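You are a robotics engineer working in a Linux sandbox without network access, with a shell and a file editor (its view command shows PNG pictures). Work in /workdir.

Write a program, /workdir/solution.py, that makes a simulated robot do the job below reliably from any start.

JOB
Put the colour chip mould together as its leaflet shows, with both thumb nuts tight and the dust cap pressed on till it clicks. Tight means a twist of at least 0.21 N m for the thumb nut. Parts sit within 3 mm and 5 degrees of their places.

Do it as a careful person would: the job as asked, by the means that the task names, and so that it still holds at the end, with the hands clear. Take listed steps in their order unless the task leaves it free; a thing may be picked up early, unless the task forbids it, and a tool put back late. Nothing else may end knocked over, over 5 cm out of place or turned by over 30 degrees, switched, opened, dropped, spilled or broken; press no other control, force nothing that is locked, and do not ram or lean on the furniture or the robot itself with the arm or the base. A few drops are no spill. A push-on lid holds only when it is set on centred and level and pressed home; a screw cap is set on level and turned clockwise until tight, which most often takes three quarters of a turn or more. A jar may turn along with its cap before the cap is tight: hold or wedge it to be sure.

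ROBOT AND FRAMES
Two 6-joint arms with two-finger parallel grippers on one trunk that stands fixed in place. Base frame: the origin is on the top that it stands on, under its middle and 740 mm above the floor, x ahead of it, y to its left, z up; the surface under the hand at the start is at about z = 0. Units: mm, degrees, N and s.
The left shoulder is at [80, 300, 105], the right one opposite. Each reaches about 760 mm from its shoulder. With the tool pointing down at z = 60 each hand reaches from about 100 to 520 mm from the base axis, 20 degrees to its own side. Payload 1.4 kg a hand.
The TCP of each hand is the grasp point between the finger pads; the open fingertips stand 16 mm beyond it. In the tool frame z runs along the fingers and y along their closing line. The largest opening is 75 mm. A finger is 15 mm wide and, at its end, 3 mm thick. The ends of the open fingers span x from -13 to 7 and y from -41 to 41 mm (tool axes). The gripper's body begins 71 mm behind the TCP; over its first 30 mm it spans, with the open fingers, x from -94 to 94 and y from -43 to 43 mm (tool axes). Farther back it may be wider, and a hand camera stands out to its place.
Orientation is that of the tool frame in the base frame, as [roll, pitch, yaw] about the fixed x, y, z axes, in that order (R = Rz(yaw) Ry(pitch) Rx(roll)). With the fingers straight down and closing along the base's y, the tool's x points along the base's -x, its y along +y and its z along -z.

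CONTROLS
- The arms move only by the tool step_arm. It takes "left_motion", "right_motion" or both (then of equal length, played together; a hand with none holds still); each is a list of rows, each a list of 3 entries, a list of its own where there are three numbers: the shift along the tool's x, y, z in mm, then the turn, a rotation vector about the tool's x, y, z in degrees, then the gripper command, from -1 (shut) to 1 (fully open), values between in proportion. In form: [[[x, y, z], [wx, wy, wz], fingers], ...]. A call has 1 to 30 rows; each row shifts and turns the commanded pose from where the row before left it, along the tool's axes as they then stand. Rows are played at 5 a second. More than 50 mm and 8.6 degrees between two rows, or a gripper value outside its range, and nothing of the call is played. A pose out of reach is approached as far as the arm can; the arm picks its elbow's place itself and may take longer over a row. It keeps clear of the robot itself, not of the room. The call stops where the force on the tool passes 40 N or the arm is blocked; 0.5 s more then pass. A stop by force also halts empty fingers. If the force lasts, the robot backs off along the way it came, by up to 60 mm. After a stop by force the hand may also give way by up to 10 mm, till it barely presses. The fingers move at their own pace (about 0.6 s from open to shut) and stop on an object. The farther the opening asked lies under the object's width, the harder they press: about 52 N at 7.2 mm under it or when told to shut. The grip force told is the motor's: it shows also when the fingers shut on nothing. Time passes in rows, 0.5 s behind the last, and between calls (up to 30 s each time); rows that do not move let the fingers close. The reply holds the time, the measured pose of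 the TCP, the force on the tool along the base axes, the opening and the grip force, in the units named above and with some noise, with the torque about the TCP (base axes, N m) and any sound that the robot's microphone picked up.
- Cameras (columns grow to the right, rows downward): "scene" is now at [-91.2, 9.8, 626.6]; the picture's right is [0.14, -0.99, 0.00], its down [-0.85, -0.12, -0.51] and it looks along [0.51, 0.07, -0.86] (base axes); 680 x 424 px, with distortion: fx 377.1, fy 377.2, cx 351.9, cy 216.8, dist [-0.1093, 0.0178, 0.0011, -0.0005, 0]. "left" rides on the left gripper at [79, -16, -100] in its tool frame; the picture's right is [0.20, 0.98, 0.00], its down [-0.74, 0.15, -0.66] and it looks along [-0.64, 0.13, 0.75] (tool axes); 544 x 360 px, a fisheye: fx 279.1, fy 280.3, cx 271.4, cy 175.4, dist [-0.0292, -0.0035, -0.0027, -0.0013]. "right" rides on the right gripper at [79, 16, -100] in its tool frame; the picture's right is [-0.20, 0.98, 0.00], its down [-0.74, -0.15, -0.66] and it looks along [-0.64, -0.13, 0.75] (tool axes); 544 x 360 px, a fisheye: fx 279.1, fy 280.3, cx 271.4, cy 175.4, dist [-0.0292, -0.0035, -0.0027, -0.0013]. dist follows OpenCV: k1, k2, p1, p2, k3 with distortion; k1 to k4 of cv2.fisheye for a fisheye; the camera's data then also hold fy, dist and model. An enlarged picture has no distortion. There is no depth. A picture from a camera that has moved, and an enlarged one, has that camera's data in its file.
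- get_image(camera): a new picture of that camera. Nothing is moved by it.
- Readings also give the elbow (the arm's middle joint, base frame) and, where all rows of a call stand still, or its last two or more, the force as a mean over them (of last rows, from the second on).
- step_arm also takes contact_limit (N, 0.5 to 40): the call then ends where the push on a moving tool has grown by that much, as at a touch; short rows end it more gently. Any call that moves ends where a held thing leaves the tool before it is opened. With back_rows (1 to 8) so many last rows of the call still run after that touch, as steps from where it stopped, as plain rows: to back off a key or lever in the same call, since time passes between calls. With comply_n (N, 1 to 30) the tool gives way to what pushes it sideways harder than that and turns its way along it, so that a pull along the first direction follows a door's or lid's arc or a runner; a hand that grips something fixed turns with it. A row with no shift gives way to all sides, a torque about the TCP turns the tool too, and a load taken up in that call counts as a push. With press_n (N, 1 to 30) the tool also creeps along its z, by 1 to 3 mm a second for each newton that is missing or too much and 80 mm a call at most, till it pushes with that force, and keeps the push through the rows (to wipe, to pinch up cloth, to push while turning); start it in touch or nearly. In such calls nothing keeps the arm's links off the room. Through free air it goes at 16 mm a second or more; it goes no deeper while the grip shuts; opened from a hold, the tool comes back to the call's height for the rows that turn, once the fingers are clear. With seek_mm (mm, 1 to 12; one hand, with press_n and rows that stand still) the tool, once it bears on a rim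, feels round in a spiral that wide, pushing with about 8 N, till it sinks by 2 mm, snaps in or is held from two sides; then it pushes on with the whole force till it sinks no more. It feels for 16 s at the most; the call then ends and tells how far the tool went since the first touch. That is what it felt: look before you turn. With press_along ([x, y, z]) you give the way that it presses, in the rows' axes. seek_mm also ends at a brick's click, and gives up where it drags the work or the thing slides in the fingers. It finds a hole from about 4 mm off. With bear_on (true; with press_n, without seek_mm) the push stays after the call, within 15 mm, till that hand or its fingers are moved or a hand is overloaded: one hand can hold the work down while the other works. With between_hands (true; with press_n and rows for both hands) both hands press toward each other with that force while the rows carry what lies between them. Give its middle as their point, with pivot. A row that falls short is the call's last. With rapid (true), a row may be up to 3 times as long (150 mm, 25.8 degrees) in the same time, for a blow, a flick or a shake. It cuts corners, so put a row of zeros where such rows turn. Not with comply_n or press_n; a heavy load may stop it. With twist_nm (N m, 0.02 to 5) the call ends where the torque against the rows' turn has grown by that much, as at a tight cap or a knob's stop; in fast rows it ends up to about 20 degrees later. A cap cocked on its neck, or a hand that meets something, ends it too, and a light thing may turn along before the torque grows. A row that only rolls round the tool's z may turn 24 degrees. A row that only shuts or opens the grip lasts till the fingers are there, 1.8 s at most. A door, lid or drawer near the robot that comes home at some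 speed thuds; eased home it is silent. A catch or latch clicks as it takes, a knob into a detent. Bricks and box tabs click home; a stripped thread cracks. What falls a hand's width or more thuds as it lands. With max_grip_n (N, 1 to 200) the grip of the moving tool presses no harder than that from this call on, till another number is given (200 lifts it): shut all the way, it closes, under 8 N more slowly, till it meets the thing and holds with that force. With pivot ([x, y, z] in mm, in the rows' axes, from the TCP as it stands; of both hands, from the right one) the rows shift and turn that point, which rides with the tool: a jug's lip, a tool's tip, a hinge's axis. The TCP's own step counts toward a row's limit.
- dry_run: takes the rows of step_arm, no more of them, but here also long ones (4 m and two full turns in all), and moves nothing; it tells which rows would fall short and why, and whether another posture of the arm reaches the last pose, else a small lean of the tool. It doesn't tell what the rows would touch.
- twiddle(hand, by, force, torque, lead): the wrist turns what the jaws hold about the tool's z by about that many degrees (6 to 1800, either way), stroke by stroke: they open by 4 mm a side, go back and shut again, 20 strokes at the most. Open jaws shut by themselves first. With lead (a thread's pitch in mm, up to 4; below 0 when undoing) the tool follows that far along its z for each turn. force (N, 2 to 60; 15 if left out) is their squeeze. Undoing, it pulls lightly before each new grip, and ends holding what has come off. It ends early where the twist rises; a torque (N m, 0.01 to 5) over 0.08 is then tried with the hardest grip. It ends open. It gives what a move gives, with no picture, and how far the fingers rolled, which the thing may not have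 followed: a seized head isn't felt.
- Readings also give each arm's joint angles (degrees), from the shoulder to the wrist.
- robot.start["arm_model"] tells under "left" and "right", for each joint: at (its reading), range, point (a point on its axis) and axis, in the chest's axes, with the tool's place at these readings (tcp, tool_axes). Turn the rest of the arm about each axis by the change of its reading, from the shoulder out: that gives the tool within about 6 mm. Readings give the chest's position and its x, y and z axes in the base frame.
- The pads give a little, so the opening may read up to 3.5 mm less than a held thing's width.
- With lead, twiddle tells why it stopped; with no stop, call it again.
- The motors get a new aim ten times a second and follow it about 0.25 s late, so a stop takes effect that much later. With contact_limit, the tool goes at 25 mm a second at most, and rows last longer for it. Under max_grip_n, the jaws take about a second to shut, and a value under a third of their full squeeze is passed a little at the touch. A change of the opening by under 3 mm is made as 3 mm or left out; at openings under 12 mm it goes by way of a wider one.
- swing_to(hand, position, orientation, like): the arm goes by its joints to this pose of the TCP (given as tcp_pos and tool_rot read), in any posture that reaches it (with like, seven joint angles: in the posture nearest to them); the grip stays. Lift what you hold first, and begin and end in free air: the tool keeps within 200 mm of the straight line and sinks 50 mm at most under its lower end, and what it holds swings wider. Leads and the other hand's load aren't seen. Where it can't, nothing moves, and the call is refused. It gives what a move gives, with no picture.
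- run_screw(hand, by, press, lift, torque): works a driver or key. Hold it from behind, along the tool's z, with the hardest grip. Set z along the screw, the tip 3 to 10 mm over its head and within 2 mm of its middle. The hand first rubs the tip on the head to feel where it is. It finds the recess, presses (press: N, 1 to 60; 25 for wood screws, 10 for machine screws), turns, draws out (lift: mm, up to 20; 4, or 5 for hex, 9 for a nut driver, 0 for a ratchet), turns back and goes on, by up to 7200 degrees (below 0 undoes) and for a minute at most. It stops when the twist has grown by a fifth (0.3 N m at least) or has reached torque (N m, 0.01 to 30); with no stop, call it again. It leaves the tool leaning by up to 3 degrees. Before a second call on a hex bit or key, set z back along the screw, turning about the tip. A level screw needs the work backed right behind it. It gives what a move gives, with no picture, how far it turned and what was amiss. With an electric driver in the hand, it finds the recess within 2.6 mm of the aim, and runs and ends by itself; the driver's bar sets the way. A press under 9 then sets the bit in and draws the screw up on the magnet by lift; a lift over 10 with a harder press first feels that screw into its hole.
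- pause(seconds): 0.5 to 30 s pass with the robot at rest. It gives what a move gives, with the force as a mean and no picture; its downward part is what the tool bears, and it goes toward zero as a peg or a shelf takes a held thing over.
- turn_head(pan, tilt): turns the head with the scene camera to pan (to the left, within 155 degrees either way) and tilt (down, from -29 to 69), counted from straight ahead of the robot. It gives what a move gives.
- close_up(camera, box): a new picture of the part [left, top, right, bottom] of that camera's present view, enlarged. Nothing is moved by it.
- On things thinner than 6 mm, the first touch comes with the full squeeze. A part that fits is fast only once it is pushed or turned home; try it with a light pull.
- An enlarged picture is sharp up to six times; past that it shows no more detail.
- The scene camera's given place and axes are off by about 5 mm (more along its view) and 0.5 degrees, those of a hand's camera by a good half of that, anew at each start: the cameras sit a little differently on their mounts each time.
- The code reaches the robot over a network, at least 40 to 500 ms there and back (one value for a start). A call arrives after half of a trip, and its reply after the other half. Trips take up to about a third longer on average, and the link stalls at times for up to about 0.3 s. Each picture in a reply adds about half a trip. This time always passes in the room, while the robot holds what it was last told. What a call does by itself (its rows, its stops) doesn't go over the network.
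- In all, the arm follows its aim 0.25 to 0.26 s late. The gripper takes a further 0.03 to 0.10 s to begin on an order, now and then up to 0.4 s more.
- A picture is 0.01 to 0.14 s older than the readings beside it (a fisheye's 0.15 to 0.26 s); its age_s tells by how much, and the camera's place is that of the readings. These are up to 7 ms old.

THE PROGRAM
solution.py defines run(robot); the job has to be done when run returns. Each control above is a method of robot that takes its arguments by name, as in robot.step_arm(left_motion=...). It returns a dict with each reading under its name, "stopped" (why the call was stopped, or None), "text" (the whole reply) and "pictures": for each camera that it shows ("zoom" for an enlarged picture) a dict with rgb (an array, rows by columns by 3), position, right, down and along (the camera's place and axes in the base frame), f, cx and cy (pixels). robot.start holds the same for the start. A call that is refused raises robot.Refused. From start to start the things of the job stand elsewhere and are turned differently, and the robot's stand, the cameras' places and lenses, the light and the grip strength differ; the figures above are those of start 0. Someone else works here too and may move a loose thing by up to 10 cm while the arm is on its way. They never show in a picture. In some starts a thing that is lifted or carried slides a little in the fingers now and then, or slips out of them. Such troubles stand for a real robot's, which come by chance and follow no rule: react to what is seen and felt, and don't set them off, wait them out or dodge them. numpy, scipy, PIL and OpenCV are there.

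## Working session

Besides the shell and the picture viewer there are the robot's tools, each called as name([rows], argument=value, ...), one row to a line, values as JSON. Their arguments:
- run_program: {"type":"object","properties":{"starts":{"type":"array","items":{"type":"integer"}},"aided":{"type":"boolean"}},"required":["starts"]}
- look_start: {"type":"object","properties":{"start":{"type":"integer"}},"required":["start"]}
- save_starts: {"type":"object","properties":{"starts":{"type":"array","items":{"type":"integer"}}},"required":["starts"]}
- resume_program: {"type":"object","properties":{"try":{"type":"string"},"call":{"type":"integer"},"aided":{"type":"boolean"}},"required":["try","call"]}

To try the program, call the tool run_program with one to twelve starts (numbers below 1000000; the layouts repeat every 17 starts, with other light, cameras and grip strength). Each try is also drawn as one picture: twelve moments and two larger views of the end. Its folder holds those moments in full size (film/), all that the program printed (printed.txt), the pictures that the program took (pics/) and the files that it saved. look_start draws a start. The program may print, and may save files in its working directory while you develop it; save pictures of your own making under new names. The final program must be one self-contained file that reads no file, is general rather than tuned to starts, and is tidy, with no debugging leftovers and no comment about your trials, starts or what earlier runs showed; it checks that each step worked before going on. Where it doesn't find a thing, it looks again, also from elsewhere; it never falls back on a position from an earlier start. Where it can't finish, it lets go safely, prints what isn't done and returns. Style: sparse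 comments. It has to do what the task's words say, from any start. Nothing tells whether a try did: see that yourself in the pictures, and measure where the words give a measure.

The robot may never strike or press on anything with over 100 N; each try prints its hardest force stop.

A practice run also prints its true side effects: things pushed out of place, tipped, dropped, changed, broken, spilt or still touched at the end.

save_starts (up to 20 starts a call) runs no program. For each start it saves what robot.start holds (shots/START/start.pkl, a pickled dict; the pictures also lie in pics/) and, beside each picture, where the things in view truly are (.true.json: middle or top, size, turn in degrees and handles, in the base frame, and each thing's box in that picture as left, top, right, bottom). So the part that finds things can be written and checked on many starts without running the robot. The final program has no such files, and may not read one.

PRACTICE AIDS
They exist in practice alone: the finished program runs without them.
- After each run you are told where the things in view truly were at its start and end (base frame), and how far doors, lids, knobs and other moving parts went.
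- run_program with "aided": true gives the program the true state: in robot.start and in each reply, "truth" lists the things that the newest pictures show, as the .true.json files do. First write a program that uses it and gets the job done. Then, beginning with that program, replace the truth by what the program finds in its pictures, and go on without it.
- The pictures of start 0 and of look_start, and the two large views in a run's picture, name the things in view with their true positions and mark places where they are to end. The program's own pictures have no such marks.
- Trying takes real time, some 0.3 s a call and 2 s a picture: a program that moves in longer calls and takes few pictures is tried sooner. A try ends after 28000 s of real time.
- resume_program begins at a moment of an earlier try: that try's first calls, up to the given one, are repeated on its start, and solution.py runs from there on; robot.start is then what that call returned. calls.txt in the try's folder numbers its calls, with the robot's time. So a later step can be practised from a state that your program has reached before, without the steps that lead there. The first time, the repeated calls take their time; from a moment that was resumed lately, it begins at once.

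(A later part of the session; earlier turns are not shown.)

run_program(starts=[136,137,140,141,144,145,146,149], aided=true)

```text
start 136: the program ran to its end; ended at 1634 s after 1079 calls; force stops 0; side effects: none; picture: runs/036_start136/film.png
truly, at the start (base frame, mm): mould bolster middle [245.0, -35.0, 42.0], turned -90.0 degrees; cavity insert middle [107.0, 60.0, 13.0], turned 86.0 degrees; guide pin middle [427.0, 242.0, 29.0], turned -52.0 degrees; core pin middle [426.0, 187.0, 23.0], turned 95.0 degrees; cavity insert middle [265.0, 238.0, 21.0], turned 6.0 degrees; guide pin middle [461.0, -15.0, 29.0], turned -37.0 degrees; core pin middle [480.0, 49.0, 9.0], turned 95.0 degrees; runner block middle [115.0, -38.0, 13.0], turned -75.0 degrees; top plate middle [390.0, -55.0, 23.0], turned -90.0 degrees; sprue bush middle [453.0, -351.0, 25.0], turned -113.0 degrees; locating ring middle [363.0, -252.0, 14.0], turned 6.0 degrees; dust cap middle [452.0, -127.0, 16.0], turned -146.0 degrees; thumb nut middle [157.0, -121.0, 13.0], turned 79.0 degrees; thumb nut middle [177.0, -187.0, 17.0], turned 115.0 degrees; orange t-shirt middle [353.0, 414.0, 32.0], its own corners (two of the hem, then the upper outer ends) [[393.0, 367.0, 2.0], [353.0, 431.0, 1.0], [372.0, 525.0, 7.0], [422.0, 445.0, 13.0]], the middle of its top edge [374.0, 534.0, 4.0], 19% lying open; folded orange t-shirt middle [281.0, -478.0, 31.0], turned -89.0 degrees
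truly, at the end (base frame, mm): mould bolster middle [245.0, -34.0, 42.0], turned -90.0 degrees; cavity insert middle [245.0, -6.0, 31.0], turned 90.0 degrees; guide pin middle [261.0, 24.0, 39.0], turned -131.0 degrees; core pin middle [234.0, 3.0, 43.0], turned 95.0 degrees; cavity insert middle [245.0, -62.0, 31.0], turned -90.0 degrees; guide pin middle [229.0, -92.0, 39.0], turned -74.0 degrees; core pin middle [256.0, -70.0, 42.0], turned 167.0 degrees; top plate middle [246.0, -34.0, 51.0], turned -90.0 degrees; locating ring middle [246.0, -33.0, 63.0], turned 53.0 degrees; dust cap middle [246.0, -33.0, 78.0], turned -121.0 degrees; thumb nut middle [245.0, 45.0, 67.0], turned -72.0 degrees; thumb nut middle [244.0, -115.0, 67.0], turned -77.0 degrees; folded orange t-shirt middle [281.0, -478.0, 31.0], turned -89.0 degrees; orange t-shirt middle [353.0, 414.0, 32.0], its own corners (two of the hem, then the upper outer ends) [[393.0, 367.0, 2.0], [353.0, 431.0, 1.0], [372.0, 525.0, 7.0], [422.0, 445.0, 13.0]], the middle of its top edge [374.0, 534.0, 4.0], 19% lying open; folded orange t-shirt middle [279.0, -486.0, 10.0], turned -91.0 degrees; air compressor power switch middle [615.0, 616.0, 43.0], turned to -0.0 degrees (shut 0.0, open 50.0)
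truly, parts that move: air compressor power switch turns from 0 (shut) to 50 (open) degrees: -0 at the start, -0 to -0 on the way, -0 at the end
The mould is together, its nuts are tight and the cap has clicked.

start 137: the program ran to its end; ended at 1776 s after 1109 calls; force stops 0; side effects: none; picture: runs/036_start137/film.png
truly, at the start (base frame, mm): mould bolster middle [245.0, -35.0, 42.0], turned -90.0 degrees; cavity insert middle [107.0, 52.0, 13.0], turned 94.0 degrees; guide pin middle [413.0, 312.0, 7.0], turned 1.0 degrees; core pin middle [446.0, 185.0, 23.0], turned 66.0 degrees; cavity insert middle [322.0, 119.0, 21.0], turned 153.0 degrees; guide pin middle [456.0, 151.0, 29.0], turned 101.0 degrees; core pin middle [483.0, 234.0, 5.0], turned 90.0 degrees; runner block middle [189.0, 270.0, 21.0], turned -165.0 degrees; top plate middle [390.0, -55.0, 23.0], turned -90.0 degrees; sprue bush middle [444.0, 112.0, 25.0], turned -137.0 degrees; locating ring middle [171.0, -207.0, 14.0], turned 16.0 degrees; dust cap middle [166.0, -146.0, 16.0], turned 124.0 degrees; thumb nut middle [247.0, -267.0, 17.0], turned 45.0 degrees; thumb nut middle [338.0, -249.0, 17.0], turned -87.0 degrees; orange t-shirt middle [353.0, 414.0, 32.0], its own corners (two of the hem, then the upper outer ends) [[393.0, 367.0, 2.0], [353.0, 431.0, 1.0], [372.0, 525.0, 7.0], [422.0, 445.0, 13.0]], the middle of its top edge [374.0, 534.0, 4.0], 18% lying open; folded orange t-shirt middle [281.0, -478.0, 31.0], turned -89.0 degrees
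truly, at the end (base frame, mm): mould bolster middle [245.0, -35.0, 42.0], turned -90.0 degrees; cavity insert middle [245.0, -6.0, 31.0], turned 90.0 degrees; guide pin middle [228.0, -93.0, 39.0], turned -143.0 degrees; core pin middle [234.0, 3.0, 43.0], turned 60.0 degrees; cavity insert middle [245.0, -62.0, 31.0], turned -90.0 degrees; guide pin middle [261.0, 23.0, 39.0], turned 44.0 degrees; core pin middle [256.0, -72.0, 42.0], turned 176.0 degrees; top plate middle [245.0, -35.0, 51.0], turned -90.0 degrees; sprue bush middle [245.0, -35.0, 62.0], turned -173.0 degrees; locating ring middle [245.0, -36.0, 63.0], turned -29.0 degrees; dust cap middle [246.0, -35.0, 79.0], turned -178.0 degrees; thumb nut middle [245.0, 45.0, 67.0], turned 175.0 degrees; thumb nut middle [244.0, -115.0, 67.0], turned -163.0 degrees; orange t-shirt middle [353.0, 414.0, 32.0], its own corners (two of the hem, then the upper outer ends) [[393.0, 367.0, 2.0], [353.0, 431.0, 1.0], [372.0, 525.0, 7.0], [422.0, 445.0, 13.0]], the middle of its top edge [374.0, 534.0, 4.0], 19% lying open; folded orange t-shirt middle [281.0, -478.0, 31.0], turned -89.0 degrees; folded orange t-shirt middle [279.0, -486.0, 10.0], turned -91.0 degrees
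The mould is together, its nuts are tight and the cap has clicked.

start 140: the program crashed; ended at 2555 s after 1534 calls; force stops 0; side effects: none; picture: runs/036_start140/film.png
truly, at the start (base frame, mm): mould bolster middle [245.0, 15.0, 42.0], turned -90.0 degrees; cavity insert middle [265.0, 240.0, 21.0], turned 43.0 degrees; guide pin middle [446.0, 298.0, 29.0], turned -15.0 degrees; core pin middle [452.0, 54.0, 23.0], turned -49.0 degrees; cavity insert middle [168.0, 241.0, 21.0], turned -110.0 degrees; guide pin middle [444.0, 177.0, 29.0], turned 179.0 degrees; core pin middle [473.0, 306.0, 15.0], turned 165.0 degrees; runner block middle [167.0, 116.0, 21.0], turned 76.0 degrees; top plate middle [390.0, -5.0, 23.0], turned -90.0 degrees; sprue bush middle [311.0, -270.0, 25.0], turned 28.0 degrees; locating ring middle [398.0, -187.0, 14.0], turned -170.0 degrees; dust cap middle [458.0, 12.0, 16.0], turned 130.0 degrees; thumb nut middle [149.0, -42.0, 12.0], turned 124.0 degrees; thumb nut middle [169.0, -166.0, 17.0], turned -84.0 degrees; orange t-shirt middle [353.0, 464.0, 32.0], its own corners (two of the hem, then the upper outer ends) [[393.0, 417.0, 2.0], [353.0, 481.0, 1.0], [372.0, 575.0, 7.0], [422.0, 495.0, 13.0]], the middle of its top edge [374.0, 584.0, 4.0], 19% lying open; folded orange t-shirt middle [281.0, -428.0, 31.0], turned -89.0 degrees
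truly, at the end (base frame, mm): mould bolster middle [245.0, 15.0, 42.0], turned -90.0 degrees; cavity insert middle [245.0, -13.0, 31.0], turned -91.0 degrees; guide pin middle [228.0, -42.0, 39.0], turned -81.0 degrees; core pin middle [255.0, -21.0, 43.0], turned -60.0 degrees; cavity insert middle [245.0, 44.0, 31.0], turned 90.0 degrees; guide pin middle [261.0, 73.0, 39.0], turned 101.0 degrees; core pin middle [233.0, 53.0, 43.0], turned 135.0 degrees; runner block middle [245.0, 15.0, 31.0], turned 89.0 degrees; top plate middle [244.0, 16.0, 51.0], turned -91.0 degrees; sprue bush middle [311.0, -270.0, 25.0], turned 28.0 degrees; locating ring middle [398.0, -187.0, 14.0], turned -170.0 degrees; dust cap middle [458.0, 12.0, 16.0], turned 130.0 degrees; thumb nut middle [244.0, -65.0, 68.0], turned 87.0 degrees; thumb nut middle [246.0, 95.0, 67.0], turned 163.0 degrees; blue kit board middle [315.0, 15.0, 12.0], turned -90.0 degrees; orange t-shirt middle [353.0, 464.0, 32.0], its own corners (two of the hem, then the upper outer ends) [[393.0, 417.0, 2.0], [353.0, 481.0, 1.0], [372.0, 575.0, 7.0], [422.0, 495.0, 13.0]], the middle of its top edge [374.0, 584.0, 4.0], 19% lying open
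too many troubles

start 141: the program ran to its end; ended at 1392 s after 853 calls; force stops 0; side effects: none; picture: runs/036_start141/film.png
truly, at the start (base frame, mm): mould bolster middle [245.0, 15.0, 42.0], turned -90.0 degrees; cavity insert middle [325.0, 260.0, 21.0], turned 32.0 degrees; guide pin middle [438.0, 51.0, 29.0], turned -82.0 degrees; core pin middle [457.0, 313.0, 23.0], turned 85.0 degrees; cavity insert middle [331.0, 187.0, 21.0], turned -41.0 degrees; guide pin middle [450.0, 135.0, 29.0], turned -58.0 degrees; core pin middle [471.0, 221.0, 15.0], turned 32.0 degrees; runner block middle [89.0, 58.0, 13.0], turned -96.0 degrees; top plate middle [390.0, -5.0, 23.0], turned -90.0 degrees; sprue bush middle [299.0, -175.0, 25.0], turned -95.0 degrees; locating ring middle [394.0, -260.0, 14.0], turned -96.0 degrees; dust cap middle [311.0, -269.0, 16.0], turned -100.0 degrees; thumb nut middle [156.0, -70.0, 10.0], turned -94.0 degrees; thumb nut middle [213.0, -179.0, 17.0], turned -178.0 degrees; orange t-shirt middle [353.0, 464.0, 32.0], its own corners (two of the hem, then the upper outer ends) [[393.0, 417.0, 2.0], [353.0, 481.0, 1.0], [372.0, 575.0, 7.0], [422.0, 495.0, 13.0]], the middle of its top edge [374.0, 584.0, 4.0], 19% lying open; folded orange t-shirt middle [281.0, -428.0, 31.0], turned -89.0 degrees
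truly, at the end (base frame, mm): mould bolster middle [245.0, 16.0, 42.0], turned -90.0 degrees; cavity insert middle [245.0, -13.0, 31.0], turned -90.0 degrees; guide pin middle [229.0, -43.0, 39.0], turned -106.0 degrees; core pin middle [235.0, 53.0, 42.0], turned 71.0 degrees; cavity insert middle [245.0, 44.0, 31.0], turned 89.0 degrees; guide pin middle [262.0, 73.0, 39.0], turned -120.0 degrees; core pin middle [256.0, -22.0, 42.0], turned -37.0 degrees; top plate middle [245.0, 15.0, 51.0], turned -91.0 degrees; locating ring middle [245.0, 14.0, 63.0], turned -43.0 degrees; dust cap middle [247.0, 12.0, 79.0], turned -53.0 degrees; thumb nut middle [245.0, 96.0, 67.0], turned -164.0 degrees; thumb nut middle [245.0, -64.0, 67.0], turned -164.0 degrees; orange t-shirt middle [353.0, 464.0, 32.0], its own corners (two of the hem, then the upper outer ends) [[393.0, 417.0, 2.0], [353.0, 481.0, 1.0], [372.0, 575.0, 7.0], [422.0, 495.0, 13.0]], the middle of its top edge [374.0, 584.0, 4.0], 19% lying open; folded orange t-shirt middle [281.0, -428.0, 31.0], turned -89.0 degrees; folded orange t-shirt middle [279.0, -436.0, 10.0], turned -91.0 degrees; air compressor power switch middle [615.0, 666.0, 43.0], turned to -0.0 degrees (shut 0.0, open 50.0)
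truly, parts that move: air compressor power switch turns from 0 (shut) to 50 (open) degrees: -0 at the start, -0 to -0 on the way, -0 at the end
The mould is together, its nuts are tight and the cap has clicked.

start 144: the program ran to its end; ended at 1507 s after 931 calls; force stops 0; side effects: none; picture: runs/036_start144/film.png
truly, at the start (base frame, mm): mould bolster middle [245.0, 15.0, 42.0], turned -90.0 degrees; cavity insert middle [156.0, 50.0, 19.0], turned 97.0 degrees; guide pin middle [421.0, 206.0, 29.0], turned -80.0 degrees; core pin middle [436.0, 255.0, 23.0], turned -23.0 degrees; cavity insert middle [252.0, 332.0, 21.0], turned 67.0 degrees; guide pin middle [426.0, 327.0, 29.0], turned 81.0 degrees; core pin middle [427.0, 145.0, 23.0], turned -76.0 degrees; runner block middle [200.0, 221.0, 21.0], turned 156.0 degrees; top plate middle [390.0, -5.0, 23.0], turned -90.0 degrees; sprue bush middle [448.0, -255.0, 25.0], turned -75.0 degrees; locating ring middle [330.0, -258.0, 14.0], turned -167.0 degrees; dust cap middle [397.0, -249.0, 16.0], turned -90.0 degrees; thumb nut middle [184.0, -117.0, 17.0], turned 1.0 degrees; thumb nut middle [156.0, -3.0, 12.0], turned -29.0 degrees; orange t-shirt middle [353.0, 464.0, 32.0], its own corners (two of the hem, then the upper outer ends) [[393.0, 417.0, 2.0], [353.0, 481.0, 1.0], [372.0, 575.0, 7.0], [422.0, 495.0, 13.0]], the middle of its top edge [374.0, 584.0, 4.0], 19% lying open; folded orange t-shirt middle [281.0, -428.0, 31.0], turned -89.0 degrees
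truly, at the end (base frame, mm): mould bolster middle [245.0, 15.0, 42.0], turned -90.0 degrees; cavity insert middle [246.0, 43.0, 31.0], turned 89.0 degrees; guide pin middle [262.0, 74.0, 39.0], turned -155.0 degrees; core pin middle [235.0, 53.0, 43.0], turned -33.0 degrees; cavity insert middle [245.0, -13.0, 31.0], turned -90.0 degrees; guide pin middle [229.0, -42.0, 39.0], turned 19.0 degrees; core pin middle [257.0, -22.0, 42.0], turned -83.0 degrees; top plate middle [246.0, 16.0, 51.0], turned -90.0 degrees; locating ring middle [246.0, 16.0, 63.0], turned -113.0 degrees; dust cap middle [246.0, 16.0, 78.0], turned -46.0 degrees; thumb nut middle [246.0, 95.0, 67.0], turned 65.0 degrees; thumb nut middle [245.0, -65.0, 67.0], turned 104.0 degrees; folded orange t-shirt middle [281.0, -428.0, 31.0], turned -89.0 degrees; orange t-shirt middle [353.0, 464.0, 32.0], its own corners (two of the hem, then the upper outer ends) [[393.0, 417.0, 2.0], [353.0, 481.0, 1.0], [372.0, 575.0, 7.0], [422.0, 495.0, 13.0]], the middle of its top edge [374.0, 584.0, 4.0], 19% lying open; folded orange t-shirt middle [279.0, -436.0, 10.0], turned -91.0 degrees; air compressor power switch middle [615.0, 666.0, 43.0], turned to -0.0 degrees (shut 0.0, open 50.0)
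truly, parts that move: air compressor power switch turns from 0 (shut) to 50 (open) degrees: -0 at the start, -0 to -0 on the way, -0 at the end
The mould is together, its nuts are tight and the cap has clicked.

start 145: the program ran to its end; ended at 1418 s after 904 calls; force stops 0; side effects: none; picture: runs/036_start145/film.png
truly, at the start (base frame, mm): mould bolster middle [245.0, -85.0, 42.0], turned -90.0 degrees; cavity insert middle [185.0, 115.0, 21.0], turned 137.0 degrees; guide pin middle [451.0, 115.0, 29.0], turned 145.0 degrees; core pin middle [445.0, 0.0, 23.0], turned 109.0 degrees; cavity insert middle [150.0, -26.0, 18.0], turned 108.0 degrees; guide pin middle [458.0, 73.0, 29.0], turned 30.0 degrees; core pin middle [423.0, 185.0, 23.0], turned 126.0 degrees; runner block middle [199.0, 261.0, 10.0], turned -35.0 degrees; top plate middle [390.0, -105.0, 23.0], turned -90.0 degrees; sprue bush middle [201.0, -363.0, 25.0], turned 179.0 degrees; locating ring middle [158.0, -165.0, 12.0], turned -88.0 degrees; dust cap middle [382.0, -380.0, 16.0], turned -8.0 degrees; thumb nut middle [179.0, -224.0, 17.0], turned 79.0 degrees; thumb nut middle [156.0, -316.0, 10.0], turned -63.0 degrees; orange t-shirt middle [353.0, 364.0, 32.0], its own corners (two of the hem, then the upper outer ends) [[393.0, 317.0, 2.0], [353.0, 381.0, 1.0], [372.0, 475.0, 7.0], [422.0, 395.0, 13.0]], the middle of its top edge [374.0, 484.0, 4.0], 19% lying open; blue kit board middle [315.0, -85.0, 12.0], turned -90.0 degrees
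truly, at the end (base frame, mm): mould bolster middle [245.0, -85.0, 42.0], turned -90.0 degrees; cavity insert middle [245.0, -56.0, 31.0], turned 90.0 degrees; guide pin middle [261.0, -27.0, 39.0], turned 94.0 degrees; core pin middle [256.0, -122.0, 42.0], turned 90.0 degrees; cavity insert middle [245.0, -112.0, 31.0], turned -90.0 degrees; guide pin middle [228.0, -143.0, 39.0], turned 4.0 degrees; core pin middle [234.0, -47.0, 43.0], turned 119.0 degrees; top plate middle [245.0, -85.0, 51.0], turned -90.0 degrees; locating ring middle [245.0, -85.0, 63.0], turned -162.0 degrees; dust cap middle [245.0, -85.0, 78.0], turned 92.0 degrees; thumb nut middle [245.0, -165.0, 67.0], turned 173.0 degrees; thumb nut middle [245.0, -5.0, 67.0], turned -177.0 degrees; orange t-shirt middle [353.0, 364.0, 32.0], its own corners (two of the hem, then the upper outer ends) [[393.0, 317.0, 2.0], [353.0, 381.0, 1.0], [372.0, 475.0, 7.0], [422.0, 395.0, 13.0]], the middle of its top edge [374.0, 484.0, 4.0], 19% lying open; folded orange t-shirt middle [281.0, -528.0, 31.0], turned -89.0 degrees; folded orange t-shirt middle [279.0, -536.0, 10.0], turned -91.0 degrees; air compressor power switch middle [615.0, 566.0, 43.0], turned to -0.0 degrees (shut 0.0, open 50.0)
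truly, parts that move: air compressor power switch turns from 0 (shut) to 50 (open) degrees: -0 at the start, -0 to -0 on the way, -0 at the end
The mould is together, its nuts are tight and the cap has clicked.

start 146: the program ran to its end; ended at 1690 s after 931 calls; force stops 0; side effects: none; picture: runs/036_start146/film.png
truly, at the start (base frame, mm): mould bolster middle [244.0, 28.0, 42.0], turned -90.0 degrees; cavity insert middle [151.0, 335.0, 18.0], turned 133.0 degrees; guide pin middle [487.0, 268.0, 6.0], turned 95.0 degrees; core pin middle [168.0, -35.0, 23.0], turned 71.0 degrees; cavity insert middle [332.0, 288.0, 21.0], turned -166.0 degrees; guide pin middle [473.0, 300.0, 21.0], turned 126.0 degrees; core pin middle [187.0, -64.0, 23.0], turned 18.0 degrees; runner block middle [280.0, 257.0, 21.0], turned 16.0 degrees; top plate middle [389.0, 7.0, 23.0], turned -90.0 degrees; sprue bush middle [435.0, -119.0, 25.0], turned 166.0 degrees; locating ring middle [356.0, -234.0, 14.0], turned 8.0 degrees; dust cap middle [195.0, -217.0, 16.0], turned -108.0 degrees; thumb nut middle [446.0, -164.0, 17.0], turned -103.0 degrees; thumb nut middle [289.0, -241.0, 17.0], turned -34.0 degrees; orange t-shirt middle [353.0, 464.0, 32.0], its own corners (two of the hem, then the upper outer ends) [[393.0, 417.0, 2.0], [353.0, 481.0, 1.0], [372.0, 575.0, 7.0], [422.0, 495.0, 13.0]], the middle of its top edge [374.0, 584.0, 4.0], 19% lying open; folded orange t-shirt middle [281.0, -428.0, 31.0], turned -89.0 degrees
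truly, at the end (base frame, mm): mould bolster middle [244.0, 29.0, 42.0], turned -91.0 degrees; cavity insert middle [244.0, 0.0, 31.0], turned -91.0 degrees; guide pin middle [227.0, -30.0, 39.0], turned 19.0 degrees; core pin middle [233.0, 66.0, 43.0], turned 140.0 degrees; cavity insert middle [244.0, 57.0, 31.0], turned 89.0 degrees; guide pin middle [260.0, 86.0, 39.0], turned 44.0 degrees; core pin middle [255.0, -9.0, 42.0], turned -3.0 degrees; runner block middle [244.0, 29.0, 31.0], turned -90.0 degrees; top plate middle [244.0, 28.0, 51.0], turned -90.0 degrees; locating ring middle [243.0, 27.0, 63.0], turned 51.0 degrees; dust cap middle [244.0, 27.0, 78.0], turned -133.0 degrees; thumb nut middle [245.0, 109.0, 67.0], turned -33.0 degrees; thumb nut middle [243.0, -51.0, 67.0], turned -51.0 degrees; folded orange t-shirt middle [281.0, -428.0, 31.0], turned -89.0 degrees; orange t-shirt middle [353.0, 464.0, 32.0], its own corners (two of the hem, then the upper outer ends) [[393.0, 417.0, 2.0], [353.0, 481.0, 1.0], [372.0, 575.0, 7.0], [422.0, 494.0, 13.0]], the middle of its top edge [374.0, 584.0, 4.0], 19% lying open; folded orange t-shirt middle [279.0, -436.0, 10.0], turned -91.0 degrees
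The mould is together, its nuts are tight and the cap has clicked.

start 149: the program ran to its end; ended at 1465 s after 965 calls; force stops 0; side effects: none; picture: runs/036_start149/film.png
truly, at the start (base frame, mm): mould bolster middle [243.0, 25.0, 42.0], turned -91.0 degrees; cavity insert middle [306.0, 316.0, 21.0], turned 1.0 degrees; guide pin middle [442.0, 43.0, 29.0], turned 30.0 degrees; core pin middle [483.0, 276.0, 5.0], turned -100.0 degrees; cavity insert middle [203.0, 213.0, 21.0], turned 45.0 degrees; guide pin middle [449.0, 189.0, 29.0], turned -145.0 degrees; core pin middle [436.0, -48.0, 23.0], turned -143.0 degrees; runner block middle [148.0, 73.0, 17.0], turned -90.0 degrees; top plate middle [387.0, 2.0, 23.0], turned -91.0 degrees; sprue bush middle [190.0, -168.0, 25.0], turned -99.0 degrees; locating ring middle [155.0, -243.0, 13.0], turned -12.0 degrees; dust cap middle [288.0, -249.0, 16.0], turned 90.0 degrees; thumb nut middle [277.0, -197.0, 17.0], turned -102.0 degrees; thumb nut middle [445.0, -137.0, 17.0], turned -18.0 degrees; orange t-shirt middle [353.0, 464.0, 32.0], its own corners (two of the hem, then the upper outer ends) [[393.0, 417.0, 2.0], [353.0, 481.0, 1.0], [372.0, 575.0, 7.0], [422.0, 495.0, 13.0]], the middle of its top edge [374.0, 584.0, 4.0], 19% lying open; folded orange t-shirt middle [281.0, -428.0, 31.0], turned -89.0 degrees
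truly, at the end (base frame, mm): mould bolster middle [242.0, 26.0, 42.0], turned -92.0 degrees; cavity insert middle [241.0, -2.0, 31.0], turned -92.0 degrees; guide pin middle [225.0, -32.0, 39.0], turned 9.0 degrees; core pin middle [233.0, 63.0, 43.0], turned 42.0 degrees; cavity insert middle [243.0, 54.0, 31.0], turned 88.0 degrees; guide pin middle [259.0, 83.0, 39.0], turned 143.0 degrees; core pin middle [252.0, -12.0, 42.0], turned -148.0 degrees; top plate middle [242.0, 26.0, 51.0], turned -91.0 degrees; locating ring middle [241.0, 26.0, 63.0], turned -58.0 degrees; dust cap middle [241.0, 26.0, 78.0], turned -172.0 degrees; thumb nut middle [240.0, -54.0, 67.0], turned -149.0 degrees; thumb nut middle [244.0, 106.0, 67.0], turned 76.0 degrees; orange t-shirt middle [353.0, 464.0, 32.0], its own corners (two of the hem, then the upper outer ends) [[393.0, 417.0, 2.0], [353.0, 481.0, 1.0], [372.0, 575.0, 7.0], [422.0, 494.0, 13.0]], the middle of its top edge [374.0, 584.0, 4.0], 19% lying open; folded orange t-shirt middle [281.0, -428.0, 31.0], turned -89.0 degrees; folded orange t-shirt middle [279.0, -436.0, 10.0], turned -91.0 degrees; air compressor power switch middle [615.0, 666.0, 43.0], turned to -0.0 degrees (shut 0.0, open 50.0)
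truly, parts that move: air compressor power switch turns from 0 (shut) to 50 (open) degrees: -0 at the start, -0 to -0 on the way, -0 at the end
The mould is together, its nuts are tight and the cap has clicked.
```

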